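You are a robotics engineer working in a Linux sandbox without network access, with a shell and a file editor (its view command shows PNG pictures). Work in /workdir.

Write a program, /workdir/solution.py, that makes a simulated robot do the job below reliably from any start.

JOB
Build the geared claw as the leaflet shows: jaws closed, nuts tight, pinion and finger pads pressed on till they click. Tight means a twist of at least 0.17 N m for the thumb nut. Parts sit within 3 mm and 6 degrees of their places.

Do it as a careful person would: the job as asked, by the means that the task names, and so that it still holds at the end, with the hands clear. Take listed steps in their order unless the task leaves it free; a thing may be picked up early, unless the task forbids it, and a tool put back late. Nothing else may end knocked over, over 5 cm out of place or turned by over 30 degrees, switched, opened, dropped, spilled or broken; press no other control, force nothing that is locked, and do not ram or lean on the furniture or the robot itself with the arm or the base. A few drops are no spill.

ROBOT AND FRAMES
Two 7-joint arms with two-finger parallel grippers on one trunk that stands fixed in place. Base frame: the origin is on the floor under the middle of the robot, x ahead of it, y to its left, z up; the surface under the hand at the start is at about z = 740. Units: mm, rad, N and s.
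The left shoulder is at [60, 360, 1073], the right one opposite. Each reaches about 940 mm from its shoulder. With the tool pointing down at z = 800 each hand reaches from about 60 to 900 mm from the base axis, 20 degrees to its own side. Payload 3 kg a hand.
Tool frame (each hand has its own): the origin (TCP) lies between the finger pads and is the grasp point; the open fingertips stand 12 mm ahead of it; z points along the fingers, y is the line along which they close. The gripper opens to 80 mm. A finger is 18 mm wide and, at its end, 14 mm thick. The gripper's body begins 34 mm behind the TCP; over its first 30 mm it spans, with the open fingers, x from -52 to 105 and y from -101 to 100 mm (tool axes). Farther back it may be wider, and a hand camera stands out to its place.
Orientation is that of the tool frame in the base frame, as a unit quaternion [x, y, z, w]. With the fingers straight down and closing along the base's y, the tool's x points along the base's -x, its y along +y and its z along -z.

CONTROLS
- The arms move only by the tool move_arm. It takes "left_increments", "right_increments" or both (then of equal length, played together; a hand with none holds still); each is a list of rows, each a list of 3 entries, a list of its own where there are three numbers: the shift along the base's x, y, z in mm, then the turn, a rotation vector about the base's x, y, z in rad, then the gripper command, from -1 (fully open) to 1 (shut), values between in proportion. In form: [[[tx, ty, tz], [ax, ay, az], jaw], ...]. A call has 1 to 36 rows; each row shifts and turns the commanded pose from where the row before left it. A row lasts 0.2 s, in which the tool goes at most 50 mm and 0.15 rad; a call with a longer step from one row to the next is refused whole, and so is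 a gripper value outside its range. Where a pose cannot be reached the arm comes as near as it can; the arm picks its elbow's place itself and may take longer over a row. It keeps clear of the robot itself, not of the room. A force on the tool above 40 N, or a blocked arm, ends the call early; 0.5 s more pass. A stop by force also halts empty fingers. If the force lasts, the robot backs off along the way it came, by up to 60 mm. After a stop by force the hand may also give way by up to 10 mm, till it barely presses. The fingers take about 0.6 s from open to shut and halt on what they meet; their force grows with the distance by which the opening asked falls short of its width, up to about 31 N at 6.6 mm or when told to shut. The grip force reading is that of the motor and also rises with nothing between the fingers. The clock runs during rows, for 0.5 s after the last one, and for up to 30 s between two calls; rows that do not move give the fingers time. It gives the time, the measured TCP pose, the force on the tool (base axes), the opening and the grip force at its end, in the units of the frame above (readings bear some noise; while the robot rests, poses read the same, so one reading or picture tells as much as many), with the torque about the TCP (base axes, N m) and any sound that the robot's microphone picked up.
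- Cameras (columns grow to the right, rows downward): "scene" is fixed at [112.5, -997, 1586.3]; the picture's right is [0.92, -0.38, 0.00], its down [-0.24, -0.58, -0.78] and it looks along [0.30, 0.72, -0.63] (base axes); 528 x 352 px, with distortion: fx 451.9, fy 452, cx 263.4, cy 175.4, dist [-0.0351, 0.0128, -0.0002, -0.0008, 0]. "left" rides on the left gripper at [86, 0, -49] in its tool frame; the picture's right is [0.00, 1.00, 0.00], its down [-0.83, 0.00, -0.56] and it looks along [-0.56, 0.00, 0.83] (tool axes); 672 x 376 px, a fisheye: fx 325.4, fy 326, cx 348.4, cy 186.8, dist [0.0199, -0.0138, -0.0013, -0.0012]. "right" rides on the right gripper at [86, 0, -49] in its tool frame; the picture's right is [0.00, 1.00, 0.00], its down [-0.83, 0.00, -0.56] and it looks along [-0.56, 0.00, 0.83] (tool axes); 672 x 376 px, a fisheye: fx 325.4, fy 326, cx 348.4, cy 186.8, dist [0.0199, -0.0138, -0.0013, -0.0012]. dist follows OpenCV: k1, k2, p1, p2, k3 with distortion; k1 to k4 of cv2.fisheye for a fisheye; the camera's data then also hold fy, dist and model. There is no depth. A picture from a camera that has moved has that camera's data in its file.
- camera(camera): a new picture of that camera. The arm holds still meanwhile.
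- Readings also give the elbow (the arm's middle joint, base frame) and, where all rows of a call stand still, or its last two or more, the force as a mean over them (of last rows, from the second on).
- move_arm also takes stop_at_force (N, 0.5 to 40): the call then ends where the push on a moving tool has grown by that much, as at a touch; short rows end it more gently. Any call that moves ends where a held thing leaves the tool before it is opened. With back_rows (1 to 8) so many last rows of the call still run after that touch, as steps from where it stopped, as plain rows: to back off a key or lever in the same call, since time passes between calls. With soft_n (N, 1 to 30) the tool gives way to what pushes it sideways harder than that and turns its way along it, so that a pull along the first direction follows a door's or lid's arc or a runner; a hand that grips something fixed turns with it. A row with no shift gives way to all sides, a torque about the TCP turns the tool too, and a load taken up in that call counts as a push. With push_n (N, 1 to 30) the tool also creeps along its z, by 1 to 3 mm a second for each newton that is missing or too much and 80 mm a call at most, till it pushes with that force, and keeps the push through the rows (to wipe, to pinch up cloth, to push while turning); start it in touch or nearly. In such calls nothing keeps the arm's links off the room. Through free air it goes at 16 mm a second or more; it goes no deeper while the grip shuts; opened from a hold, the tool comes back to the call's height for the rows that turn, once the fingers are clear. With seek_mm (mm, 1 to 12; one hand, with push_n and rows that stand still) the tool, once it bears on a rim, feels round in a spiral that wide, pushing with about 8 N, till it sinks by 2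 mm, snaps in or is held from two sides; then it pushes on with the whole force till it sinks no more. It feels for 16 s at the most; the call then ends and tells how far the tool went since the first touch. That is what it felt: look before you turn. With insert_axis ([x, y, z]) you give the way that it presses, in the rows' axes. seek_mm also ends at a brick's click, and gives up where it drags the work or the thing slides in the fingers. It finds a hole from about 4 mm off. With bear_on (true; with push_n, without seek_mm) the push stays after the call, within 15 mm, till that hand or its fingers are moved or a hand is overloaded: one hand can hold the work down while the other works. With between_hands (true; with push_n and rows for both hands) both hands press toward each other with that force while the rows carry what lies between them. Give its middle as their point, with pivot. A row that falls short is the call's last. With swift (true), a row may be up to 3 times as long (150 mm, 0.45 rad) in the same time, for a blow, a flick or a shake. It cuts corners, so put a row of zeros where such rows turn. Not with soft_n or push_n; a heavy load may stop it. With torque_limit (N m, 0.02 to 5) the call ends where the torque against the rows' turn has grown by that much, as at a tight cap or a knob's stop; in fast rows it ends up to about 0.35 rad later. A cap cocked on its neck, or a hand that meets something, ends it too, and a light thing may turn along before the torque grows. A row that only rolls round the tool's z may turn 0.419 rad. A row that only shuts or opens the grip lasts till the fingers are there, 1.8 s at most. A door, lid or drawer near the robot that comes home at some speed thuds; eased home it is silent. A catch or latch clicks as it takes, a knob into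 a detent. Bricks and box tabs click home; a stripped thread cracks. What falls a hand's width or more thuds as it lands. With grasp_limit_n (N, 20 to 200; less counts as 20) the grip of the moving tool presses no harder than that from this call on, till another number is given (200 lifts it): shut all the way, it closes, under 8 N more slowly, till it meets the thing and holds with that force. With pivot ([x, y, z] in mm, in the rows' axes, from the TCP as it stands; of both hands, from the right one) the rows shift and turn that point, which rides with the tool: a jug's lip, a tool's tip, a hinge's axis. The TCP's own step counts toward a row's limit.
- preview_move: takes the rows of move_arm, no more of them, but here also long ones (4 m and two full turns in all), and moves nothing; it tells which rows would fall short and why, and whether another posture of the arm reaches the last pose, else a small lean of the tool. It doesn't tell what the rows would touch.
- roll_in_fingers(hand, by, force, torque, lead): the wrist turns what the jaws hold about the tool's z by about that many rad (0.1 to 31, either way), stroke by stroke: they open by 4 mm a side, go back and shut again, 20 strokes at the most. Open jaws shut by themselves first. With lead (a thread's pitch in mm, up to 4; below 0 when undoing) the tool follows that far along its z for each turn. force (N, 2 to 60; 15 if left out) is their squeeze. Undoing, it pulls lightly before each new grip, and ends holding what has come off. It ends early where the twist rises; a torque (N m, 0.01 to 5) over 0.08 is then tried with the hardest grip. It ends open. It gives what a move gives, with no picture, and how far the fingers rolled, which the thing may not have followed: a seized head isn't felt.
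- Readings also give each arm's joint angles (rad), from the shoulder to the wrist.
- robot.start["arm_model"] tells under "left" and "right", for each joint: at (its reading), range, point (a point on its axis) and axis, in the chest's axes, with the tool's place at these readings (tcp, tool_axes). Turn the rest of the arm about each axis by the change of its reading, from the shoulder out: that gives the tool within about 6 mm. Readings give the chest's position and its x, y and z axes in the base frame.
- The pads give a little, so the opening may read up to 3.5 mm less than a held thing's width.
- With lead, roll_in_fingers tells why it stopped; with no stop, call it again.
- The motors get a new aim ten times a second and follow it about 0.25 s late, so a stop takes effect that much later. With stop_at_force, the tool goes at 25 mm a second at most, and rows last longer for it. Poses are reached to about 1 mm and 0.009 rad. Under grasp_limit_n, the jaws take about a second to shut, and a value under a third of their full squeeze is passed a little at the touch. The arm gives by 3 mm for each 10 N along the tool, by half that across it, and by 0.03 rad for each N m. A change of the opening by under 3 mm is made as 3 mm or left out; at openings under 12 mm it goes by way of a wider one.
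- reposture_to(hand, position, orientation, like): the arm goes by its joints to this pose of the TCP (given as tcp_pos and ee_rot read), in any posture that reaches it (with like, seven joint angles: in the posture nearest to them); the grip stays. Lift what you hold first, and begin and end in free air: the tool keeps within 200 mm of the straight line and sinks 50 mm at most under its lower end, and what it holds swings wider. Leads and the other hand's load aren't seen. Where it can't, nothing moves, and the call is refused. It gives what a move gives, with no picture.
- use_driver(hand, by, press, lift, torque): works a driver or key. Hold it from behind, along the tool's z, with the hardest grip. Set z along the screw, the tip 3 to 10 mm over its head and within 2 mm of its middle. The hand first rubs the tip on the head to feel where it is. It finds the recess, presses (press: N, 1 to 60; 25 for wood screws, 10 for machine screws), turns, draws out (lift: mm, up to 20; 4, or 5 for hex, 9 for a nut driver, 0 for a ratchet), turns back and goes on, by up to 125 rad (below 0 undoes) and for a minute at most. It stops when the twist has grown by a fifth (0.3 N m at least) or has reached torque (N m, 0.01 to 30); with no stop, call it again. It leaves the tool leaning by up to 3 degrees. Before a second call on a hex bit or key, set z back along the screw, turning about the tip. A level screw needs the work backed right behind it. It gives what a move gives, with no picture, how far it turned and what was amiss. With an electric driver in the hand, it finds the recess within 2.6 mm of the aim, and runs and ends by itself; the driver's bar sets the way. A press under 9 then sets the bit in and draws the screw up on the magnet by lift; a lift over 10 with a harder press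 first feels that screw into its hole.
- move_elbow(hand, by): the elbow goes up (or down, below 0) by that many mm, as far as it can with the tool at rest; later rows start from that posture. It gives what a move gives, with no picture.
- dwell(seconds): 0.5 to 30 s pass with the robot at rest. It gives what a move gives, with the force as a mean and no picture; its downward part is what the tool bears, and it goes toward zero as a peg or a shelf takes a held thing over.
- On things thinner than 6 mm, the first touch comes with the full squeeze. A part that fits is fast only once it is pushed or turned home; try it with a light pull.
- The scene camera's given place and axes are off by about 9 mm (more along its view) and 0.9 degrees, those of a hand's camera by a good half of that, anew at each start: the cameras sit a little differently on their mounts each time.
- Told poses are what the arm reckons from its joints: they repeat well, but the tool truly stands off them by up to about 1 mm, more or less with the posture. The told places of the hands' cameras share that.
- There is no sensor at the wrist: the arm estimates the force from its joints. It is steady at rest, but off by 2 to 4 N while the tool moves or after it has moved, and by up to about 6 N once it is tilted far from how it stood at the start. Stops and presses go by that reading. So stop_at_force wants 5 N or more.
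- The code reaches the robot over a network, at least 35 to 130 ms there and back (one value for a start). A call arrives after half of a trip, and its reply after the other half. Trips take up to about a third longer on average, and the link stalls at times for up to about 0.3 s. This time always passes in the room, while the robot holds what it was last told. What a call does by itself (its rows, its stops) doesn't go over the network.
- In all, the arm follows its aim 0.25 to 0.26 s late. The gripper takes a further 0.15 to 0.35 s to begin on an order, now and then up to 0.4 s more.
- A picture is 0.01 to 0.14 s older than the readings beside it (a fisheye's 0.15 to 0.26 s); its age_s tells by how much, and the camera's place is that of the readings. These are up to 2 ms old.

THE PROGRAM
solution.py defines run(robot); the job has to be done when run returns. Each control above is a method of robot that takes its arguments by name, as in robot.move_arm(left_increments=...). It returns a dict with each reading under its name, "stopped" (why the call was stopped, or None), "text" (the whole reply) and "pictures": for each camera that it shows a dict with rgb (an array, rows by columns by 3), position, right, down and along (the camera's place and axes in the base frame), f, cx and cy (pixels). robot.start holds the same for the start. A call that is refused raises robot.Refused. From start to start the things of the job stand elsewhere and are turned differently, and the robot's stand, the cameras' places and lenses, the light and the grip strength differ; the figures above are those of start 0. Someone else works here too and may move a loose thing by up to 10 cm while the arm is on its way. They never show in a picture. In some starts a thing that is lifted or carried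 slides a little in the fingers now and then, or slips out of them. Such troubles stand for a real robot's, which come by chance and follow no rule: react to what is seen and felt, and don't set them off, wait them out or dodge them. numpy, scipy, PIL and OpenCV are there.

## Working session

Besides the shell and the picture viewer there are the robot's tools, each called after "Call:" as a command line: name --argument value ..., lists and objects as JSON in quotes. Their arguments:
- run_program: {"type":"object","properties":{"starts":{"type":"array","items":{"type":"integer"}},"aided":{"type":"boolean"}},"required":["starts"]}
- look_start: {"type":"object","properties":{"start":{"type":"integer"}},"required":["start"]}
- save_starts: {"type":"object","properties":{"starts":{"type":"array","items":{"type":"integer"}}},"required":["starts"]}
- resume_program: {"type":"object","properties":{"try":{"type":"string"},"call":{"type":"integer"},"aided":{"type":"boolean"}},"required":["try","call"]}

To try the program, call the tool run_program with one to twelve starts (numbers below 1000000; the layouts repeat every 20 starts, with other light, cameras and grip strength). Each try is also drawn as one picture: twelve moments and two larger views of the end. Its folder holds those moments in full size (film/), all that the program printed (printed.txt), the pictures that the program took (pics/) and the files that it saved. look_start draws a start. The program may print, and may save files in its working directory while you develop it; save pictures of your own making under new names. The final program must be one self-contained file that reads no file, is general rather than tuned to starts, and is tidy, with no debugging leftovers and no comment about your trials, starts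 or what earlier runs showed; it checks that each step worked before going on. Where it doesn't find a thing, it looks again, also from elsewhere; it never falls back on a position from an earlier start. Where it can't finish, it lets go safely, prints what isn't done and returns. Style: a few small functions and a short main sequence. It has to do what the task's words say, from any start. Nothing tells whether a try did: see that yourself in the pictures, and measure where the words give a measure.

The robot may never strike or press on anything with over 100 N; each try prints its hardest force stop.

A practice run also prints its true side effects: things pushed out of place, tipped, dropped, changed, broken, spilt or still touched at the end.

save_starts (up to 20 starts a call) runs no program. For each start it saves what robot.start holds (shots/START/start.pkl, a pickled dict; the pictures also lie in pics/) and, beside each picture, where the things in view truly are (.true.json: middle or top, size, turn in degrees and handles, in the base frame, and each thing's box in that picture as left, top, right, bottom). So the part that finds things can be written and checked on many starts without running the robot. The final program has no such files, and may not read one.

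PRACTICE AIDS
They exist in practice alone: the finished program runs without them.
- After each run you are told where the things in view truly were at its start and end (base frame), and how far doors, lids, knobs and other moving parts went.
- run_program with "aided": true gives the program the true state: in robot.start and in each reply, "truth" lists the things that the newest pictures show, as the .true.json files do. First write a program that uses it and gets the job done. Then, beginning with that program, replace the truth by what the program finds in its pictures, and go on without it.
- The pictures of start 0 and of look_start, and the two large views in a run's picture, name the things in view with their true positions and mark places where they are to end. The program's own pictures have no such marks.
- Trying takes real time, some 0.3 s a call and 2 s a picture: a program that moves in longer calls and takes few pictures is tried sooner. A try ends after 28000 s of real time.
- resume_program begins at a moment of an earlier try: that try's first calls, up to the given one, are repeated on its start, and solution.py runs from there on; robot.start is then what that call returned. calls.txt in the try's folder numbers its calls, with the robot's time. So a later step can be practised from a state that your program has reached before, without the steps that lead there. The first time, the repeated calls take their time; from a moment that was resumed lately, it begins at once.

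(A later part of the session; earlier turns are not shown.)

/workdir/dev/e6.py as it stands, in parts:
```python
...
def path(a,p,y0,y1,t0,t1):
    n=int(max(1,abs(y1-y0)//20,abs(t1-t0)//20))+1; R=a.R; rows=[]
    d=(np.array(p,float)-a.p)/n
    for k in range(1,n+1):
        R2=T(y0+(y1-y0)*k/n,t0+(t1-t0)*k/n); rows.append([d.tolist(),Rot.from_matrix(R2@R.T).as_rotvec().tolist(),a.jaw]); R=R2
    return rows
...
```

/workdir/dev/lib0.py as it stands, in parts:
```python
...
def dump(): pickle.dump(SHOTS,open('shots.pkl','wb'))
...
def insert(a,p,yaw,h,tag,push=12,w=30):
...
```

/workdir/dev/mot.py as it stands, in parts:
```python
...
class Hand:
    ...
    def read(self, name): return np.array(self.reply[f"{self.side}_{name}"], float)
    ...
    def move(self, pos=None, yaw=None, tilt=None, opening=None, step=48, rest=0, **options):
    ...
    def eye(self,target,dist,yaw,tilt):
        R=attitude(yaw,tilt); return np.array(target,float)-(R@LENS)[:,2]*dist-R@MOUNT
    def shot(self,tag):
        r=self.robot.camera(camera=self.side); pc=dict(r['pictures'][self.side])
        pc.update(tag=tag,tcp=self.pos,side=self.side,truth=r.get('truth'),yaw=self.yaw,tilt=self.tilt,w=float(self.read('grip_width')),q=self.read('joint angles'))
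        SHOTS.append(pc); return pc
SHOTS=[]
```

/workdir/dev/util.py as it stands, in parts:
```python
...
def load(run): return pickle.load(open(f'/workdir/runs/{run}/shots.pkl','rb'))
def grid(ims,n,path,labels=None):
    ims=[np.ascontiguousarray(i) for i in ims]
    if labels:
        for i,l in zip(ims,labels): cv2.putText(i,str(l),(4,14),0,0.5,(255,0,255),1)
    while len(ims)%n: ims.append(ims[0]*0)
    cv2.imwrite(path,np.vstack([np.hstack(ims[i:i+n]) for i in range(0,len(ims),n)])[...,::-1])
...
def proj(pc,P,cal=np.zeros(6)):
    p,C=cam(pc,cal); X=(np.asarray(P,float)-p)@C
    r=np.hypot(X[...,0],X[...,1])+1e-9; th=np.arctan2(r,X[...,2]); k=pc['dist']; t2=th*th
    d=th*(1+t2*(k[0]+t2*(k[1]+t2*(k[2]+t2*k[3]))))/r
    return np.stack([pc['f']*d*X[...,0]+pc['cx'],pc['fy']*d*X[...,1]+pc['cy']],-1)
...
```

View /workdir/start0/pics/000_scene.png

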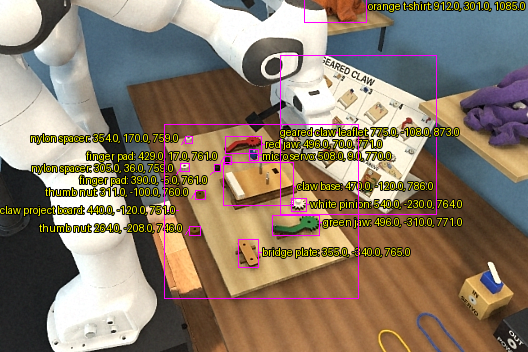

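```bash
cd /workdir; cat dev/lib0.py; cat dev/m1.py; cat dev/m2.py; cat dev/m3.py
```

```text
import numpy as np, cv2, pickle, time
from scipy.spatial.transform import Rotation as Rot
DOWN = np.array([[-1.,0,0],[0,1,0],[0,0,-1]])
def Rz(a): return Rot.from_rotvec([0,0,a]).as_matrix()
def Ry(a): return Rot.from_rotvec([0,a,0]).as_matrix()
def Rx(a): return Rot.from_rotvec([a,0,0]).as_matrix()
CAM_P=np.array([86.,0,-49]); CAM_R=np.array([[0,1,0],[-.828,0,-.561],[-.561,0,.828]]).T
class Arm:
    def __init__(s, robot, side):
        s.r=robot; s.side=side; s.last=robot.start; s.jaw=-1.0
        if robot.start[side+'_grip_width']<70: s.jaw=1.0
    @property
    def p(s): return np.array(s.last[s.side+'_tcp_pos'],float)
    @property
    def R(s): return Rot.from_quat(s.last[s.side+'_ee_rot']).as_matrix()
    def rows(s, rows, **kw):
        s.last=s.r.move_arm(**{s.side+'_increments':[[list(map(float,a)),list(map(float,b)),float(j)] for a,b,j in rows]},**kw)
        return s.last
    def go(s,p=None,R=None,jaw=None,step=45,rest=0,**kw):
        if jaw is not None: s.jaw=jaw
        d=np.zeros(3) if p is None else np.array(p,float)-s.p
        w=np.zeros(3) if R is None else Rot.from_matrix(R@s.R.T).as_rotvec()
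        n=int(max(1,np.ceil(np.linalg.norm(d)/step),np.ceil(np.linalg.norm(w)/0.14)))
        rows=[(d/n,w/n,s.jaw)]*n+[((0,0,0),(0,0,0),s.jaw)]*rest
        while rows:
            s.rows(rows[:36],**kw); rows=rows[36:]
            if s.last['stopped']: print('stopped',s.last['stopped']); break
        return s.last
    def cam_to(s,c,R):
        return s.go(np.array(c,float)-R@CAM_P,R,rest=1)
    def pic(s,name=None):
        r=s.r.camera(camera=s.side)
        return r['pictures'][s.side]
    def show(s,tag=''):
        l=s.last; k=s.side
        print(tag,'t',l['clock'],'p',l[k+'_tcp_pos'],'q',l[k+'_ee_rot'],'F',l[k+'_ft_force'],'T',l[k+'_wrist_torque'],'w',l[k+'_grip_width'],'gf',l[k+'_grip_force'],'stop',l['stopped'])
SHOTS=[]
def shot(arm,tag):
    r=arm.r.camera(camera=arm.side); pc=r['pictures'][arm.side]
    pc=dict(pc); pc['tag']=tag; pc['tcp']=arm.p; pc['R']=arm.R; pc['w']=arm.last[arm.side+'_grip_width']; pc['side']=arm.side; pc['truth']=r.get('truth'); pc['q']=arm.last[arm.side+'_joint angles']
    SHOTS.append(pc); return pc
def dump(): pickle.dump(SHOTS,open('shots.pkl','wb'))
def view(arm,t,dist,tilt=0,yaw=0,tag='',off=0.):
    R=Rz(np.radians(yaw))@Ry(np.radians(tilt))@DOWN
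    C=R@CAM_R
    d=C[:,2]*np.cos(off)+C[:,1]*np.sin(off)
    c=np.array(t,float)-d*dist
    arm.go(c-R@CAM_P,R,rest=2); arm.show(tag)
    return shot(arm,tag)
def T(yaw,tilt=0): return Rz(np.radians(yaw))@Ry(np.radians(tilt))@DOWN
def J(w): return 1-w/40
def txt(l): 
    return ' | '.join(x for x in l['text'].split('\n') if not x.startswith(('left_','right_','chest','clock','left joints','right joints')))
def pick(a,p,yaw,w,tag):
    p=np.array(p,float)
    a.go([*a.p[:2],900]); a.go([p[0],p[1],900],T(yaw/2),jaw=J(w+14)); a.go(p+[0,0,45],T(yaw),rest=2); shot(a,tag+'_pre')
    a.go(p,T(yaw),step=12,stop_at_force=8); a.show(tag+' down')
    a.go(jaw=1,rest=3); a.show(tag+' shut'); print(txt(a.last))
    a.go([p[0],p[1],860],step=25,rest=2); a.show(tag+' up'); shot(a,tag+'_held')
def insert(a,p,yaw,h,tag,push=12,w=30):
    p=np.array(p,float)
    a.go([p[0],p[1],860],T(yaw),rest=1); a.go(p+[0,0,h],T(yaw),rest=2); a.show(tag+' over'); shot(a,tag+'_over')
    a.go(p-[0,0,1],step=3,stop_at_force=7); a.show(tag+' in'); print(txt(a.last), 'left',a.p[2]-p[2])
    if a.p[2]-p[2]>1.5:
        a.rows([((0,0,0),(0,0,0),1)]*3,push_n=push,seek_mm=4); a.show(tag+' seek'); print(txt(a.last),'left',a.p[2]-p[2])
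    shot(a,tag+'_in')
    a.go(jaw=J(w),rest=3); a.show(tag+' open'); a.go(a.p+[0,0,60],step=20,rest=2); shot(a,tag+'_done')
from util import *
S=load("004_start0"); V=S[:11]
import sys
if len(sys.argv)>1:
    for s in V: s["position"]=s["tcp"]+np.array([s["right"],s["down"],s["along"]]).T@np.array([0,-86*.8279+49*.5609,-86*.5609-49*.8279])
def model(d,v):
    E=np.vstack([rect(d['sx0'],d['sx1'],d['sy0'],d['sy1'],d['z'],6,10),rect(d['wx0'],d['wx1'],-d['wy'],d['wy'],d['wz'],6,24),
      rect(d['px0'],d['px1'],-d['py'],d['py'],d['z'],24,20)])
    return place(E,470,d['y'],d['a']/100)
x0=dict(c0=0,c1=0,c2=0,c3=0,c4=0,c5=0,y=-120,a=0,z=780,sx0=49,sx1=62,sy0=7,sy1=31,wx0=-78,wx1=-60,wy=50,wz=790,px0=-80,px1=75,py=53)
d,cal=fitall(V,model,x0,{},[8,8,5,5,3,2,2]); print({k:round(float(v),2) for k,v in d.items()})
from util import *
S=load('004_start0'); cal=np.load('cal0R.npy')
a=ticks(ortho(S[12],(496,-310.8,769.3),(66,34),0.125,cal),(66,34),0.125)
b=ticks(ortho(S[14],(496,-310.8,769.3),(66,34),0.125,cal),(66,34),0.125)
def vert(v,c,half,res,cal,axis=1):
    hs=np.arange(half[1],-half[1]-1e-6,-res); zs=np.arange(half[0],-half[0]-1e-6,-res)
    P=np.zeros((len(zs),len(hs),3))+c; P[...,2]+=zs[:,None]; P[...,axis]+=hs[None]
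    uv=proj(v,P,cal).astype(np.float32); return cv2.remap(v['rgb'],uv[...,0],uv[...,1],cv2.INTER_CUBIC)
c=ticks(vert(S[11],(470+20,-120.8,800),(33,34),0.125,cal),(33,34),0.125)
d=ticks(ortho(S[7],(470+20,-120.8,816.3),(33,34),0.125,cal),(33,34),0.125)
cv2.imwrite('../v/a.png',np.hstack([a,b,np.vstack([c,d])[:a.shape[0]]])[...,::-1])
from util import *
import util
S=load('004_start0'); cal=np.load('cal0R.npy')
def teeth(angs,r0,r1,w0,w1,z):
    E=[]
    for a in angs:
        for s in (1,-1): E.append(place(seg((r0,s*w0/2,z),(r1,s*w1/2,z),2,0.25),0,0,np.radians(a)))
        E.append(place(circ(0,0,z,r0-.5,1,-.01,.01),0,0,np.radians(a+(angs[1]-angs[0])/2)))
    return np.vstack(E)
def limb(a,b,w,z,n,m):
    a=np.array(a); b=np.array(b); t=(b-a)/np.linalg.norm(b-a); nn=np.array([-t[1],t[0]])
    return np.vstack([seg((*(a+s*nn*w/2),z),(*(b+s*nn*w/2),z),n,m) for s in (1,-1)])
def jaw(d,sg,angs):
    z=d['z']; e=np.array([d['ex'],sg*d['ey']]); t=np.array([d['tx'],sg*d['ty']])
    return np.vstack([teeth(angs,d['r0'],26,d['w0'],d['w1'],z),limb(e*.42,e,d['w'],z,8,.12),limb(e,t,d['w'],z,10,.12),circ(0,0,z,d['h'],12),circ(*t,z,d['w']/2,6,2,4.3)])
def chan(v,f):
    v=dict(v); v['rgb']=f(v['rgb'].astype(np.float32)); return v
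c0={f'c{i}':cal[i] for i in range(6)}; pr={f'c{i}':1e-3 for i in range(6)}
gr=lambda I:2*np.clip(I[...,1]-I[...,0],0,60)
x0=dict(c0,x=530.7,y=-311,a=0,z=772,ex=-48,ey=-9.5,tx=-86.5,ty=15,w=16,r0=21,w0=4.5,w1=2,h=4.3)
m=lambda d,v:place(jaw(d,1,np.arange(-101.25,124,22.5)),d['x'],d['y'],0)
d,_=fitall([chan(v,gr) for v in S[12:15]],m,x0,pr,[4,3,2,2],0); print('green',{k:round(float(v),2) for k,v in d.items() if k[0]!='c'})
x0=dict(c0,x=355,y=-341,a=0,z=768,hx=12,hy=40,s=24,h=3.3)
m=lambda d,v:place(np.vstack([rect(-d['hx'],d['hx'],-d['hy'],d['hy'],d['z'],5,15,.2),circ(0,d['s'],d['z'],d['h'],12),circ(0,-d['s'],d['z'],d['h'],12)]),d['x'],d['y'],d['a']/100)
d,_=fitall(S[15:18],m,x0,pr,[4,3,2,2],0); print('bridge',{k:round(float(v),2) for k,v in d.items() if k[0]!='c'})
x0=dict(c0,x=540,y=-231,a=0,z=764,r0=15,w0=4.5,w1=2,zh=774,h=7)
m=lambda d,v:place(np.vstack([teeth(np.arange(15,360,30),d['r0'],20,d['w0'],d['w1'],d['z']),circ(0,0,d['zh'],d['h'],24)]),d['x'],d['y'],d['a']/100)
d,_=fitall([chan(v,lambda I:I[...,2]) for v in S[18:21]],m,x0,pr,[4,3,2,2],0); print('pinion',{k:round(float(v),2) for k,v in d.items() if k[0]!='c'})
rd=lambda I:np.clip(I[...,0]-2*I[...,1],0,60)*2
x0=dict({f'c{i}':0 for i in range(6)},x=530.7,y=70,a=0,z=772,ex=-48,ey=-9.5,tx=-86.5,ty=15,w=16,r0=21,w0=4.5,w1=2,h=4.3)
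m=lambda d,v:place(jaw(d,-1,np.arange(-135,91,22.5)),d['x'],d['y'],d['a']/100)
d,cl=fitall([chan(v,rd) for v in S[21:30]],m,x0,dict(z=.01,c3=.5,c4=.5,c5=.5),[15,12,8,6,4,3,2,2],0); print('red',{k:round(float(v),2) for k,v in d.items()})
np.save('cal0L.npy',cl)
def vert(v,c,half,res,cal,h):
    hs=np.arange(half[1],-half[1]-1e-6,-res); zs=np.arange(half[0],-half[0]-1e-6,-res)
    P=np.zeros((len(zs),len(hs),3))+c+hs[None,:,None]*np.array(h); P[...,2]+=zs[:,None]
    uv=proj(v,P,cal).astype(np.float32); return cv2.remap(v['rgb'],uv[...,0],uv[...,1],cv2.INTER_CUBIC)
a=np.radians(103); h=np.array([np.cos(a),np.sin(a),0]); n=np.array([-h[1],h[0],0])
G=[ticks(ortho(S[24],(508,9,772),25,0.1,cl),25,.1,5),ticks(vert(S[25],np.array([508,9,774])+6*n,(25,25),.1,cl,h),25,.1,5),ticks(vert(S[25],np.array([508,9,774]),(25,25),.1,cl,h),25,.1,5),
 ticks(ortho(S[21],(530.7,70,772),(25,25),0.1,cl),25,.1,5),overlay(S[23],m(d,0),cl,3,(501,501)),ticks(ortho(S[27],(429,17,769),25,0.1,cl),25,.1,5)]
grid(G,3,'../v/a.png')
```

```bash
cd /workdir; cat > /tmp/a.py <<'E'
import sys; sys.path.insert(0,'dev')
from util import *
S=load('009_start23')
print([(s['tag'],s['side'][0]) for s in S])
grid([cv2.resize(s['rgb'],None,fx=0.75,fy=0.75,interpolation=cv2.INTER_AREA) for s in S[:9]],3,'v/a.png',[s['tag'] for s in S[:9]])
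print(S[0]['truth'])
E
python3 /tmp/a.py
```

```text
[('first', 'r'), ('cal', 'r'), ('cal', 'r'), ('cal', 'r'), ('cal', 'r'), ('cal', 'r'), ('survey', 'r'), ('survey', 'r'), ('survey', 'r'), ('thumb nut', 'r'), ('thumb nut', 'r'), ('thumb nut', 'r'), ('thumb nut', 'r'), ('bridge plate', 'r'), ('bridge plate', 'r'), ('green jaw', 'r'), ('green jaw', 'r'), ('white pinion', 'r'), ('white pinion', 'r'), ('cal', 'l'), ('cal', 'l'), ('cal', 'l'), ('cal', 'l'), ('cal', 'l'), ('survey', 'l'), ('survey', 'l'), ('survey', 'l'), ('nylon spacer', 'l'), ('nylon spacer', 'l'), ('nylon spacer', 'l'), ('nylon spacer', 'l'), ('finger pad', 'l'), ('finger pad', 'l'), ('red jaw', 'l'), ('red jaw', 'l'), ('finger pad', 'l'), ('finger pad', 'l'), ('micro servo', 'l'), ('micro servo', 'l')]
[{'name': 'micro servo', 'centre': [781.0, 12.0, 770.0], 'size': [32.0, 12.0, 32.0], 'yaw': 90.0, 'tilt': 0, 'foot_top_z': [754.0, 786.0]}, {'name': 'bridge plate', 'centre': [555.0, -240.0, 765.0], 'size': [80.0, 24.0, 6.0], 'yaw': -90.0, 'tilt': 0, 'foot_top_z': [762.0, 768.0]}, {'name': 'red jaw', 'centre': [696.0, 170.0, 771.0], 'size': [53.0, 121.0, 19.0], 'yaw': -90.0, 'tilt': 0, 'foot_top_z': [762.0, 781.0]}, {'name': 'nylon spacer', 'centre': [457.0, -9.0, 745.0], 'size': [22.0, 22.0, 10.0], 'yaw': 39.0, 'tilt': 0, 'foot_top_z': [740.0, 750.0]}, {'name': 'green jaw', 'centre': [696.0, -210.0, 771.0], 'size': [52.0, 120.0, 19.0], 'yaw': -90.0, 'tilt': 0, 'foot_top_z': [762.0, 781.0]}, {'name': 'nylon spacer', 'centre': [554.0, 320.0, 745.0], 'size': [22.0, 22.0, 10.0], 'yaw': 172.0, 'tilt': 0, 'foot_top_z': [740.0, 750.0]}, {'name': 'white pinion', 'centre': [740.0, -130.0, 764.0], 'size': [40.0, 40.0, 20.0], 'yaw': -90.0, 'tilt': 0, 'foot_top_z': [754.0, 774.0]}, {'name': 'thumb nut', 'centre': [466.0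, -146.0, 752.0], 'size': [25.0, 25.0, 13.0], 'yaw': -94.0, 'tilt': 90, 'foot_top_z': [735.0, 768.0]}, {'name': 'finger pad', 'centre': [660.0, 95.0, 761.0], 'size': [17.0, 17.0, 15.0], 'yaw': 90.0, 'tilt': 0, 'foot_top_z': [754.0, 769.0]}, {'name': 'thumb nut', 'centre': [470.0, -207.0, 750.0], 'size': [25.0, 25.0, 13.0], 'yaw': -96.0, 'tilt': 43, 'foot_top_z': [734.0, 766.0]}, {'name': 'finger pad', 'centre': [696.0, 101.0, 761.0], 'size': [17.0, 17.0, 15.0], 'yaw': -167.0, 'tilt': 0, 'foot_top_z': [754.0, 769.0]}, {'name': 'claw base', 'centre': [670.0, -20.0, 786.0], 'size': [110.0, 162.0, 63.0], 'yaw': -90.0, 'tilt': 0, 'foot_top_z': [754.0, 817.0]}, {'name': 'claw project board', 'centre': [640.0, -20.0, 751.0], 'size': [620.0, 320.0, 22.0], 'yaw': -90.0, 'tilt': 0, 'foot_top_z': [740.0, 762.0]}]
```

View /workdir/v/a.png

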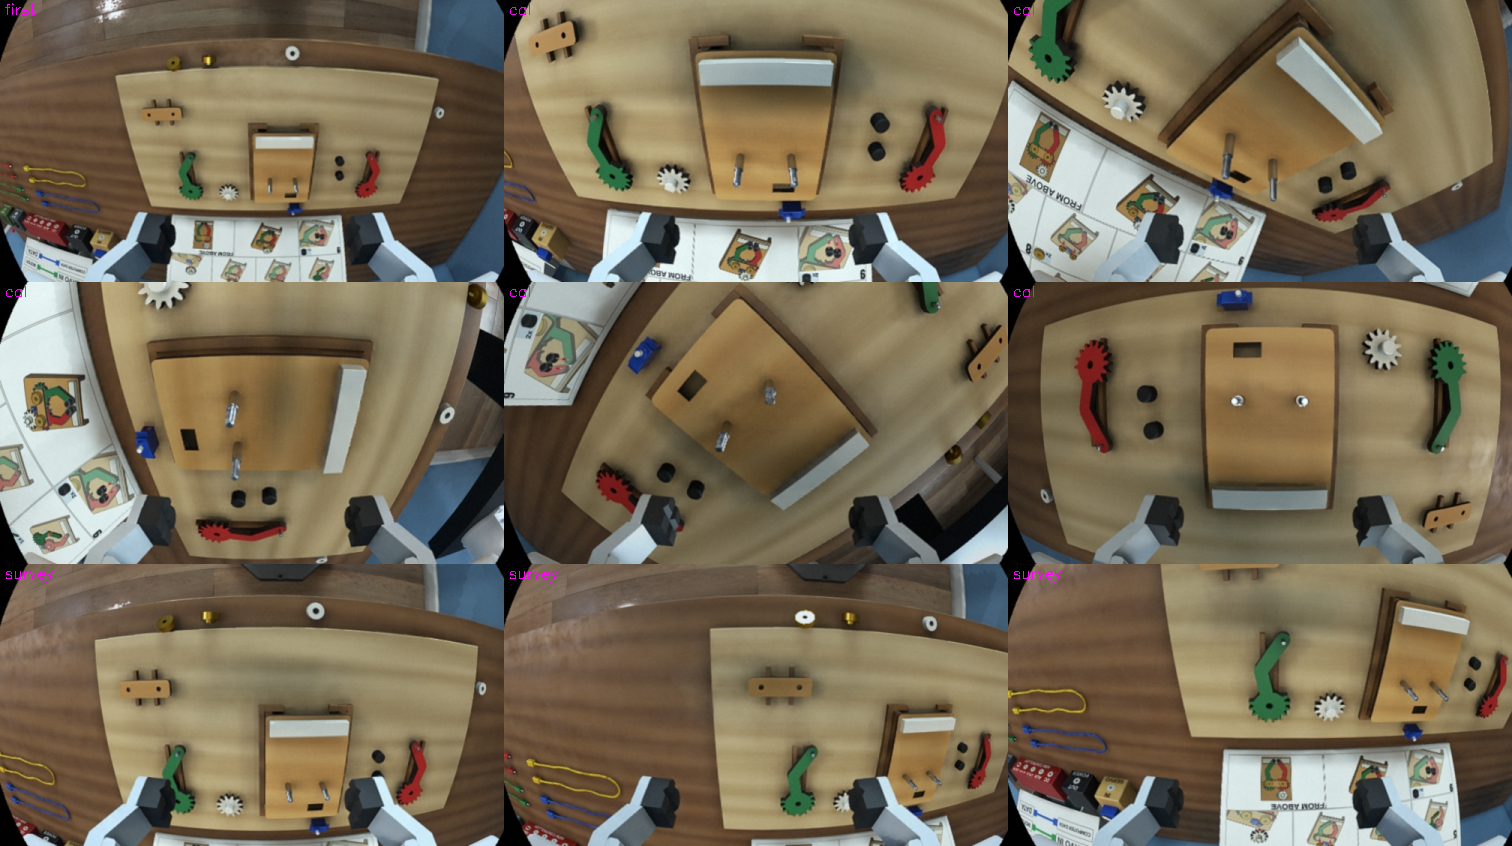

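```bash
cd /workdir; cat > /tmp/a.py <<'E'
import sys,glob; sys.path.insert(0,'dev')
from util import *
runs=sorted(glob.glob('runs/009_*'))
ims={};labs={}
for r in runs:
    S=load(r[5:])
    for s in S:
        if 'target' in s:
            t=s['target']; uv=proj(s,np.array(t['centre'],float))
            im=cv2.getRectSubPix(s['rgb'],(90,90),(float(uv[0]),float(uv[1])))
            ims.setdefault(s['tag'],[]).append(cv2.resize(im,None,fx=1.6,fy=1.6,interpolation=cv2.INTER_CUBIC)); labs.setdefault(s['tag'],[]).append(f"{r[-2:]} t{t['tilt']} {t['centre'][2]:.0f}")
for k in ims: print(k,len(ims[k]))
grid(ims['thumb nut'],10,'v/a.png',labs['thumb nut'])
grid(ims['nylon spacer']+ims['finger pad'][:20],11,'v/b.png',labs['nylon spacer']+labs['finger pad'][:20])
E
python3 /tmp/a.py
```

```text
white pinion 24
bridge plate 24
thumb nut 48
green jaw 24
finger pad 40
nylon spacer 42
micro servo 20
red jaw 20
```

View /workdir/v/a.png

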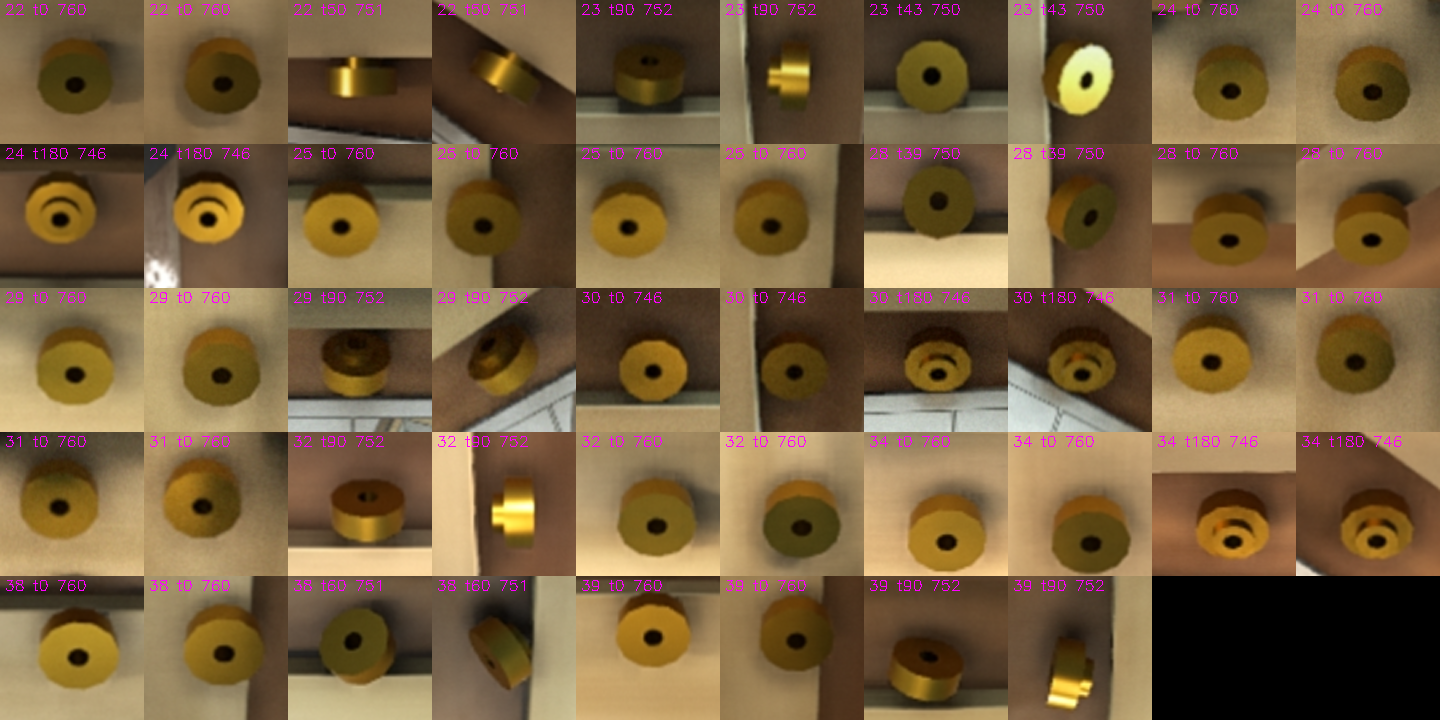

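View /workdir/v/b.png

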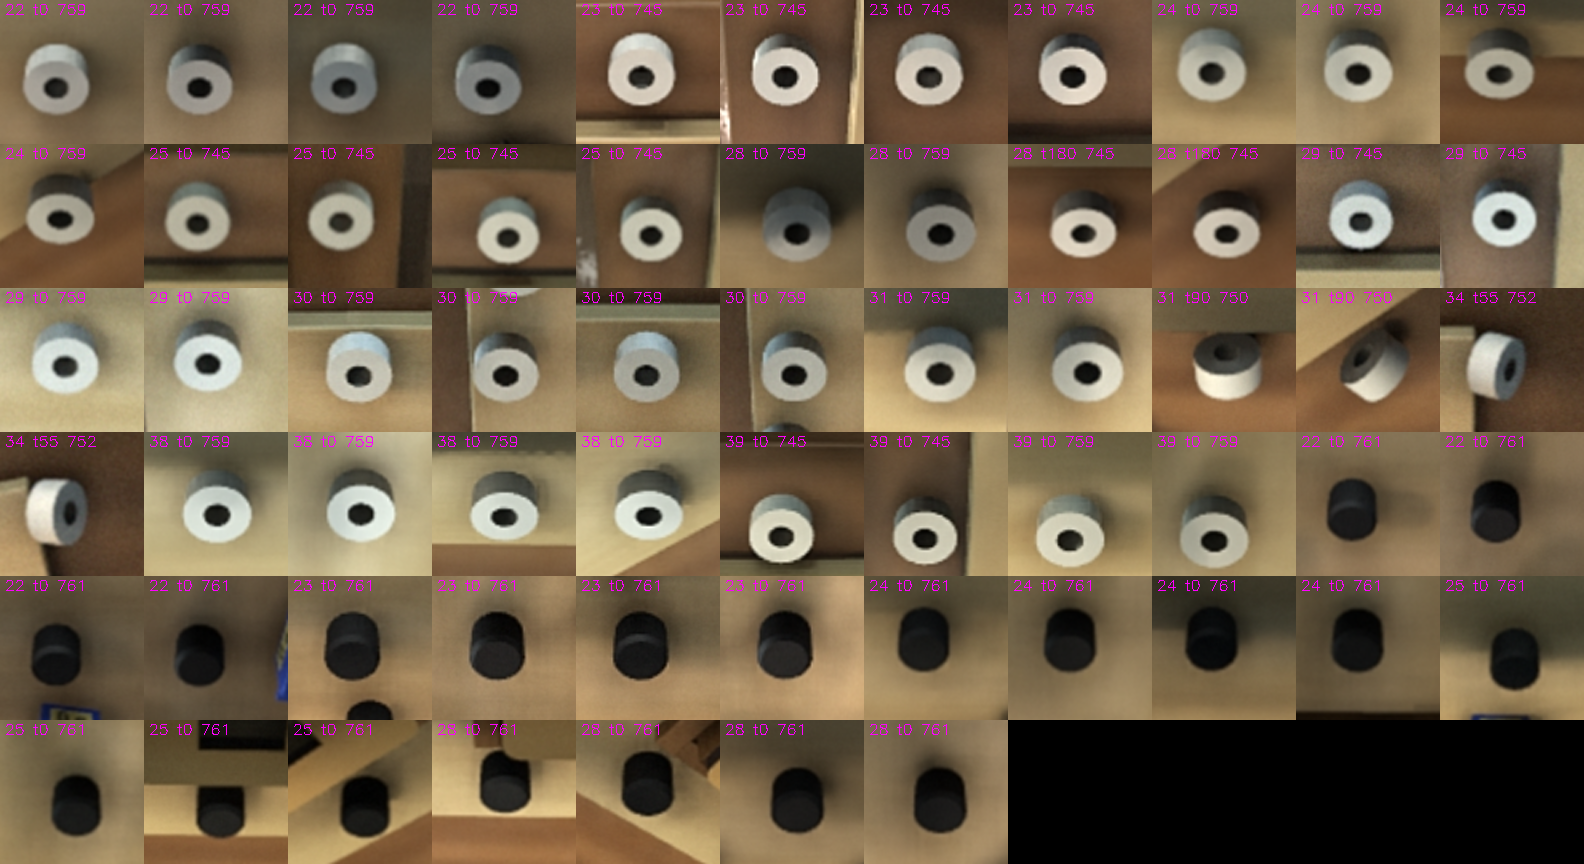

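```bash
cd /workdir; cat > /tmp/a.py <<'E'
import json,glob,numpy as np
for s in range(20):
    T={}
    for f in glob.glob(f'shots/{s}/pics/*.true.json'):
        d=json.load(open(f)); d=d if isinstance(d,list) else d.get('things',d)
        for t in d: T[(t['name'],tuple(t['centre']))]=t
    B=[t for t in T.values() if t['name']=='claw base'][0]['centre']
    out=f'{s} B({B[0]:.0f},{B[1]:.0f})'
    for n,k in (('micro servo','sv'),('nylon spacer','sp'),('thumb nut','nt'),('finger pad','pd'),('geared claw leaflet','lf')):
        for t in T.values():
            if t['name']==n: out+=f" {k}({t['centre'][0]-B[0]:.0f},{t['centre'][1]-B[1]:.0f}"+(f",y{t['yaw']:.0f}" if k in('sv','lf') else '')+(f",T{t['tilt']}" if t.get('tilt') and k!='lf' else '')+('' if t['foot_top_z'][0]>750 or k=='lf' else ',tb')+')'
    print(out)
E
python3 /tmp/a.py
```

```text
0 B(470,-120) sv(38,129,y103) sp(-165,156) sp(-116,290) nt(-206,-88,tb) nt(-159,20) pd(-41,137) pd(-80,115) lf(305,12,y-73)
1 B(570,30) sv(105,108,y-19) sp(-58,226) sp(-189,-53) nt(120,-185) nt(128,-137) pd(-25,136) pd(-71,104) lf(299,33,y-87)
2 B(470,30) sv(25,119,y-101) sp(-67,246) sp(54,242) nt(140,-174,T50,tb) nt(-29,-262) pd(-10,115) pd(-80,115) lf(299,-56,y-101)
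3 B(670,-20) sv(111,32,y90) sp(-213,11,tb) sp(-116,340,tb) nt(-204,-126,T90,tb) nt(-200,-187,T43,tb) pd(-10,115) pd(26,121) lf(260,-54,y-90)
4 B(470,-20) sv(114,-22,y92) sp(128,188) sp(-80,193) nt(-73,-172) nt(-224,186,T180,tb) pd(37,101) pd(-68,140) lf(297,-32,y-96)
5 B(670,-20) sv(70,110,y-90) sp(-213,39,tb) sp(-213,-26,tb) nt(-188,-87) nt(-168,-143) pd(107,14) pd(33,115)
6 B(470,-120) sv(110,-44,y73) sp(106,250) sp(-65,285) nt(-202,54,tb) nt(-45,-126) pd(-26,105) pd(66,115) lf(292,-47,y-92)
7 B(470,-70) sv(114,116,y-26) sp(-155,171) sp(-180,11) nt(-123,-113) nt(-140,129) pd(106,36) pd(-43,98) lf(304,26,y-83)
8 B(520,30) sv(-41,103,y-138) sp(160,138,T180,tb) sp(32,258) nt(124,25) nt(-199,-27,T39,tb) pd(105,-54) pd(-67,149) lf(303,-52,y-100)
9 B(470,30) sv(81,98,y159) sp(-165,75) nt(-125,-124) nt(144,102,T90,tb) pd(-62,144) pd(22,99) lf(269,0,y-90)
10 B(520,-70) sv(97,135,y-143) sp(-177,86) sp(-174,127) nt(-204,-264,tb) nt(158,-92,T180,tb) pd(113,-33) pd(-80,115) lf(269,-31,y-87)
11 B(570,-70) sv(100,87,y175) sp(146,217,T90,tb) sp(-63,284) nt(-72,-179) nt(-153,-18) pd(111,-34) pd(-50,119) lf(294,-19,y-85)
12 B(520,-70) sv(42,116,y58) sp(-62,238) sp(18,301) nt(-203,-222,T90,tb) nt(74,-253) pd(-10,115) pd(99,135) lf(281,-54,y-96)
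13 B(470,-70) sv(113,-30,y59) sp(24,245) sp(-213,-108,tb) nt(-156,-142) nt(22,-110) pd(4,135) pd(109,34) lf(304,46,y-80)
14 B(470,-20) sv(-69,145,y-170) sp(-65,201) sp(-178,318,T55,tb) nt(159,-150,T180,tb) nt(-157,-66) pd(-74,112) pd(34,94) lf(295,-54,y-94)
15 B(470,-20) sv(110,29,y131) sp(-152,339,tb) sp(-175,-112) nt(-160,71) nt(-170,-286) pd(21,96) pd(-80,115) lf(268,-14,y-96)
16 B(570,30) sv(70,110,y-90) sp(-41,270) sp(-164,291) nt(-180,-62) nt(-154,58) pd(18,120) pd(-42,128) lf(291,-8,y-86)
17 B(670,-20) sv(33,139,y-13) sp(-58,263) sp(-188,171) nt(-136,-128) nt(-213,-213,tb) pd(-39,134) pd(108,101) lf(260,-45,y-88)
18 B(520,30) sv(16,125,y-156) sp(104,245) sp(-118,120) nt(-199,132,T60,tb) nt(-181,-264) pd(-32,111) pd(111,66) lf(308,14,y-78)
19 B(470,-20) sv(39,99,y-153) sp(-205,212,tb) sp(-136,260) nt(-204,58,T90,tb) nt(-181,-89) pd(112,130) pd(-20,135) lf(285,-44,y-80)
```

```bash
cd /workdir; cat > /tmp/a.py <<'E'
import sys,glob; sys.path.insert(0,'dev')
from util import *
runs=sorted(glob.glob('runs/009_*'))
ims=[]
for r in runs:
    S=load(r[5:]); s=S[0]
    B=[t for t in s['truth'] if t['name']=='claw base'][0]['centre']
    ims.append(cv2.resize(s['rgb'],None,fx=0.72,fy=0.72,interpolation=cv2.INTER_AREA))
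grid(ims,3,'v/a.png',[r[-2:] for r in runs])
E
python3 /tmp/a.py
```

```text
(no output)
```

View /workdir/v/a.png

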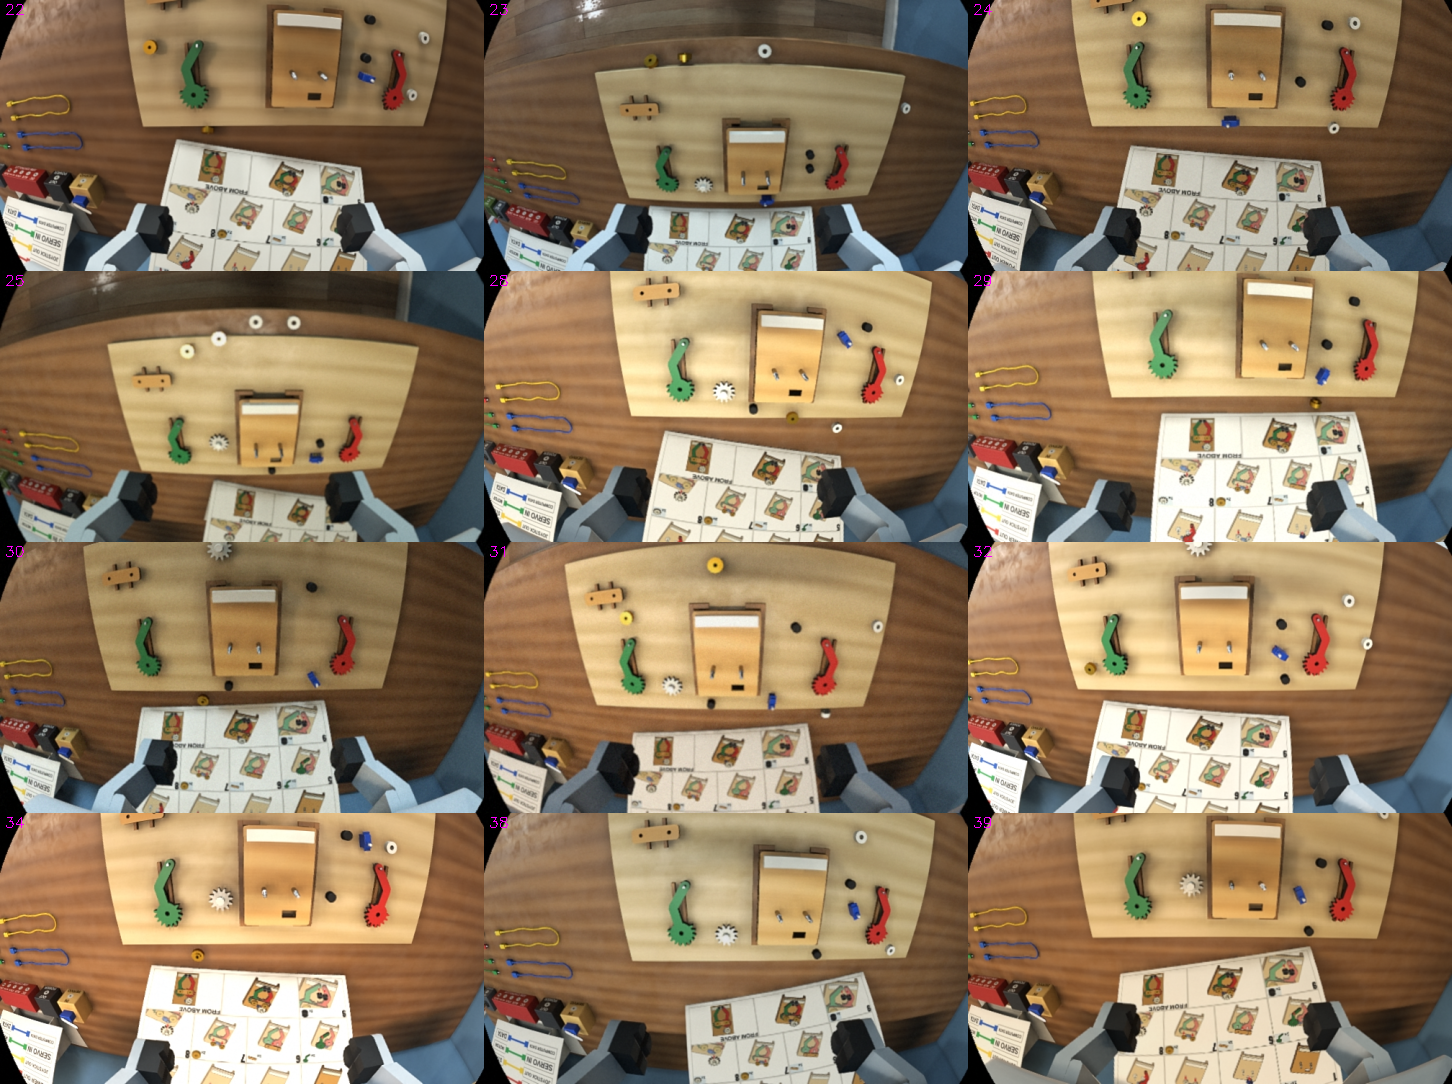

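```bash
cd /workdir; cat > dev/d2.py <<'E'
def run(robot):
    L,R=H=[Hand(robot,s) for s in ('left','right')]
    try:
        R.move([500,-120,950],0,0,opening=40,rest=2)
        L.move(L.eye([500,-120,985],300,-90,-56),-90,-56,rest=2)
        for yaw,op in ((0,40),(45,40),(90,40),(90,80),(90,0),(180,40),(-45,40),(-90,40)):
            R.move([500,-120,950],yaw,0,opening=op,rest=5); R.move([500,-120,950],yaw,0,rest=2)
            pc=L.shot('grip'); pc['other']=(R.pos,R.read('ee_rot'),op,yaw)
        for h in H:
            t=h.reply['clock']
            try:
                h.reply=robot.reposture_to(hand=h.side,position=[400,400*h.sign,1000],orientation=[0,1,0,0],like=[0.1*h.sign,0,0,2.2,0,1.0,0.1])
                print(h.reply['text'])
            except robot.Refused as e: print('refused',e)
        r=robot.preview_move(left_increments=[[[300,-400,-200],[0,0,-1.5],0],[[200,0,0],[0,0,0],0]]); print(r)
        r=robot.preview_move(left_increments=[[[-200,-100,-200],[0,0,0],0],[[0,0,0],[0,0,3.0],0]]); print(r)
        print(robot.start['arm_model'])
    finally:
        pickle.dump(SHOTS,open('shots.pkl','wb'))
E
cat dev/mot.py dev/d2.py > solution.py
```

```text
(no output)
```

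Call:
run_program --starts '[0]' --aided true

```text
start 0: the program ran to its end; ended at 48 s after 30 calls; force stops 0; side effects: none; picture: runs/010_start0/film.png
truly, at the start (base frame, mm): micro servo middle [508.0, 9.0, 770.0], turned 103.0 degrees; bridge plate middle [355.0, -340.0, 765.0], turned -90.0 degrees; red jaw middle [496.0, 70.0, 771.0], turned -90.0 degrees; nylon spacer middle [305.0, 36.0, 759.0], turned -141.0 degrees; green jaw middle [496.0, -310.0, 771.0], turned -90.0 degrees; nylon spacer middle [354.0, 170.0, 759.0], turned -56.0 degrees; white pinion middle [540.0, -230.0, 764.0], turned -90.0 degrees; thumb nut middle [264.0, -208.0, 746.0], turned 109.0 degrees; finger pad middle [429.0, 17.0, 761.0], turned -142.0 degrees; thumb nut middle [311.0, -100.0, 760.0], turned 11.0 degrees; finger pad middle [390.0, -5.0, 761.0], turned 90.0 degrees; orange t-shirt middle [912.0, 301.0, 1085.0], its own corners (two of the hem, then the upper outer ends) [[885.0, 343.0, 1051.0], [922.0, 304.0, 1051.0], [888.0, 192.0, 1051.0], [878.0, 270.0, 1051.0]], the middle of its top edge [897.0, 279.0, 1120.0], 16% lying open; claw base middle [470.0, -120.0, 786.0], turned -90.0 degrees; claw project board middle [440.0, -120.0, 751.0], turned -90.0 degrees; geared claw leaflet middle [775.0, -108.0, 873.0], turned -73.0 degrees
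truly, at the end (base frame, mm): micro servo middle [508.0, 9.0, 770.0], turned 103.0 degrees; bridge plate middle [355.0, -340.0, 765.0], turned -90.0 degrees; red jaw middle [496.0, 70.0, 771.0], turned -90.0 degrees; nylon spacer middle [305.0, 36.0, 759.0], turned -141.0 degrees; green jaw middle [496.0, -310.0, 771.0], turned -90.0 degrees; nylon spacer middle [354.0, 170.0, 759.0], turned -56.0 degrees; white pinion middle [540.0, -230.0, 764.0], turned -90.0 degrees; thumb nut middle [264.0, -208.0, 746.0], turned 109.0 degrees; finger pad middle [429.0, 17.0, 761.0], turned -142.0 degrees; thumb nut middle [311.0, -100.0, 760.0], turned 11.0 degrees; finger pad middle [390.0, -5.0, 761.0], turned 90.0 degrees; claw base middle [470.0, -120.0, 786.0], turned -90.0 degrees; claw project board middle [440.0, -120.0, 751.0], turned -90.0 degrees
, -230.0, 764.0], 'size': [40.0, 40.0, 20.0], 'yaw': -90.0, 'tilt': 0, 'foot_top_z': [754.0, 774.0]}, {'name': 'thumb nut', 'centre': [264.0, -208.0, 746.0], 'size': [25.0, 25.0, 13.0], 'yaw': 109.0, 'tilt': 0, 'foot_top_z': [740.0, 753.0]}, {'name': 'finger pad', 'centre': [429.0, 17.0, 761.0], 'size': [17.0, 17.0, 15.0], 'yaw': -142.0, 'tilt': 0, 'foot_top_z': [754.0, 769.0]}, {'name': 'thumb nut', 'centre': [311.0, -100.0, 760.0], 'size': [25.0, 25.0, 13.0], 'yaw': 11.0, 'tilt': 0, 'foot_top_z': [754.0, 767.0]}, {'name': 'finger pad', 'centre': [390.0, -5.0, 761.0], 'size': [17.0, 17.0, 15.0], 'yaw': 90.0, 'tilt': 0, 'foot_top_z': [754.0, 769.0]}, {'name': 'claw base', 'centre': [470.0, -120.0, 786.0], 'size': [110.0, 162.0, 63.0], 'yaw': -90.0, 'tilt': 0, 'foot_top_z': [754.0, 817.0]}, {'name': 'claw project board', 'centre': [440.0, -120.0, 751.0], 'size': [620.0, 320.0, 22.0], 'yaw': -90.0, 'tilt': 0, 'foot_top_z': [740.0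, 762.0]}], 'pictures': {}}
{'left': {'at': [0.2049, 0.21572, 0.09826, 1.73556, -0.02269, 1.19154, 0.30892], 'range': [[-2.86234, 2.86234], [-1.72788, 1.72788], [-2.86234, 2.86234], [0.10472, 3.03687], [-2.86234, 2.86234], [-0.57596, 3.12414], [-3.64774, 2.07694]], 'point': [[60.0, 360.0, 0.0], [60.0, 360.0, 0.0], [126.2, 346.2, 308.7], [203.1, 322.0, 291.1], [572.6, 205.9, 225.5], [572.6, 205.9, 225.5], [656.4, 179.2, 118.5]], 'axis': [[0.0, 0.0, -1.0], [0.2034, 0.9791, 0.0], [-0.2096, 0.0435, -0.9768], [0.2963, 0.9549, -0.021], [-0.8848, 0.2827, 0.3704], [0.3043, 0.9526, 0.0], [0.0, -0.0001, 1.0]], 'slides': [False, False, False, False, False, False, False], 'tcp': [656.4, 179.2, 18.5], 'tool_axes': [[-1.0, 0.0003, 0.0], [0.0003, 1.0, 0.0001], [0.0, 0.0001, -1.0]]}, 'right': {'at': [0.03752, -0.33022, 0.08186, 2.52881, 0.03246, 0.9437, 0.09547], 'range': [[-2.86234, 2.86234], [-1.72788, 1.72788], [-2.86234, 2.86234], [0.10472, 3.03687], [-2.86234, 2.86234], [-0.57596, 3.12414], [-3.64774, 2.07694]], 'point': [[60.0, -360.0, 0.0], [60.0, -360.0, 0.0], [-42.4, -363.8, 298.9], [35.1, -354.2, 325.6], [392.3, -317.2, 166.5], [392.3, -317.2, 166.5], [479.7, -308.8, 59.4]], 'axis': [[0.0, 0.0, 1.0], [-0.0375, 0.9993, 0.0], [-0.3241, -0.0122, 0.9459], [-0.1146, 0.9931, -0.0265], [0.8052, 0.0773, -0.588], [-0.0957, 0.9954, -0.0003], [-0.0014, -0.0004, -1.0]], 'slides': [False, False, False, False, False, False, False], 'tcp': [479.6, -308.9, -40.6], 'tool_axes': [[-1.0, -0.0005, 0.0014], [-0.0005, 1.0, -0.0004], [-0.0014, -0.0004, -1.0]]}}
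```

```bash
cd /workdir; cut -c1-700 runs/010_start0/printed.txt | head -40; tail -8 runs/010_start0/calls.txt | cut -c1-200; cat > /tmp/a.py <<'E'
import sys,glob; sys.path.insert(0,'dev')
from util import *
S=load('010_start0'); cal=np.load('dev/cal0L.npy')
def vert(v,c,half,res):
    hs=np.arange(-half[0],half[0]+1e-6,res); zs=np.arange(half[1],-half[2]-1e-6,-res)
    P=np.zeros((len(zs),len(hs),3))+c; P[...,2]+=zs[:,None]; P[...,0]-=hs[None]
    uv=proj(v,P,cal).astype(np.float32); im=cv2.remap(v['rgb'],uv[...,0],uv[...,1],cv2.INTER_CUBIC)
    for h in range(-120,121,20):
        c_=int((h+half[0])/res); im[::4,c_]=(0,255,255); cv2.putText(im,str(h),(c_+2,10),0,0.35,(255,0,0),1)
    for z in range(-20,161,20):
        r=int((half[1]-z)/res); im[r,::4]=(0,255,255); cv2.putText(im,str(z),(0,r-2),0,0.35,(255,0,0),1)
    return im
grid([vert(S[i],S[i]['other'][0],(130,170,25),0.4) for i in (0,2,5,7)],2,'v/a.png',[S[i]['other'][2:] for i in (0,2,5,7)])
E
python3 /tmp/a.py
```

```text
clock: 43.5
left_tcp_pos: [399.7, 400.4, 1000.4]
left_ee_rot: [-0.001, 1.0, 0.0, 0.001]
left_ft_force: [-0.4, -1.7, 0.8]
left_wrist_torque: [0.08, -0.07, -0.04]
left_grip_width: 79.9
left_grip_force: 0.1
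left_joint angles: [-0.482, -0.592, 0.382, 2.8, 0.265, 0.915, -0.321]
left_elbow: [-25.1, 280.8, 1377.9]
right_tcp_pos: [499.6, -119.3, 950.0]
right_ee_rot: [0.707, 0.707, -0.003, -0.002]
right_ft_force: [-0.2, 0.2, 0.4]
right_wrist_torque: [0.0, -0.07, 0.02]
right_grip_width: 40.0
right_grip_force: 0.1
right_joint angles: [0.241, 0.04, 0.258, 2.361, -0.014, 0.747, 2.08]
right_elbow: [144.9, -316.9, 1385.0]
chest position: [-0.2, 0.1, 1073.1]
chest axes: [[1.0, 0.0, 0.0001], [0.0, 1.0, 0.0], [-0.0001, 0.0, 1.0]]
clock: 47.5
left_tcp_pos: [400.0, 400.1, 1000.3]
left_ee_rot: [0.0, 1.0, 0.0, 0.001]
left_ft_force: [-0.5, -1.6, -0.9]
left_wrist_torque: [0.15, -0.07, -0.09]
left_grip_width: 79.9
left_grip_force: 0.0
left_joint angles: [-0.482, -0.59, 0.382, 2.8, 0.265, 0.915, -0.323]
left_elbow: [-25.1, 280.8, 1377.9]
right_tcp_pos: [400.3, -400.7, 1000.1]
right_ee_rot: [0.0, 1.0, 0.001, 0.0]
right_ft_force: [-0.3, 2.0, 0.2]
right_wrist_torque: [-0.04, 0.04, -0.07]
right_grip_width: 40.0
right_grip_force: 0.0
right_joint angles: [-0.48, -0.588, 0.38, 2.8, 0.264, 0.915, -0.325]
right_elbow: [-25.1, -280.9, 1377.9]
chest position: [-0.1, 0.1, 1073.1]
chest axes: [[1.0, 0.0, 0.0], [0.0, 1.0, 0.0], [0.0, 0.0, 1.0]]
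{'stopped': None, 'text': 'left hand would fall short: row 2 (row 2: the arm is stretched; short by 121.0 mm and 0.0 rad; no clear posture reaches the last pose from here)', 'left hand would fall short': 'row 2 (row 2: the arm is stretched; short by 121.0 mm and 0.0 rad; no clear posture reaches the last pose from here)', 'truth': [{'name': 'micro servo', 'centre': [508.0, 9.0, 770.0], 'size': [32.0, 12.0, 32.0], 'yaw': 103.0, 'tilt': 0, 'foot_top_z': [754.0, 786.0]}, {'name': 'bridge plate', 'centre': [355.0, -340.0, 765.0], 'size': [80.0, 24.0, 6.0], 'yaw': -90.0, 'tilt': 0, 'foot_top_z': [762.0, 768.0]}, {'name': 'red jaw', 'centre': [496.0, 70.0, 771.0], 'size': [53.0, 121.0, 19.0], 'yaw
{'stopped': None, 'text': 'left hand would fall short: row 1, 2 (row 1: joint 2, 4 at its end (1 is at the shoulder); short by 168.0 mm and 0.0 rad; another posture of the arm reaches the last pose)', 'left hand would fall short': 'row 1, 2 (row 1: joint 2, 4 at its end (1 is at the shoulder); short by 168.0 mm and 0.0 rad; another posture of the arm reaches the last pose)', 'truth': [{'name': 'micro servo', 'centre': [508.0, 9.0, 770.0], 'size': [32.0, 12.0, 32.0], 'yaw': 103.0, 'tilt': 0, 'foot_top_z': [754.0, 786.0]}, {'name': 'bridge plate', 'centre': [355.0, -340.0, 765.0], 'size': [80.0, 24.0, 6.0], 'yaw': -90.0, 'tilt': 0, 'foot_top_z': [762.0, 768.0]}, {'name': 'red jaw', 'centre': [
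23 36.3 s camera
24 39.1 s move_arm
25 40.3 s move_arm
26 40.3 s camera
27 43.5 s reposture_to
28 47.5 s reposture_to
29 47.6 s preview_move
30 47.6 s preview_move
```

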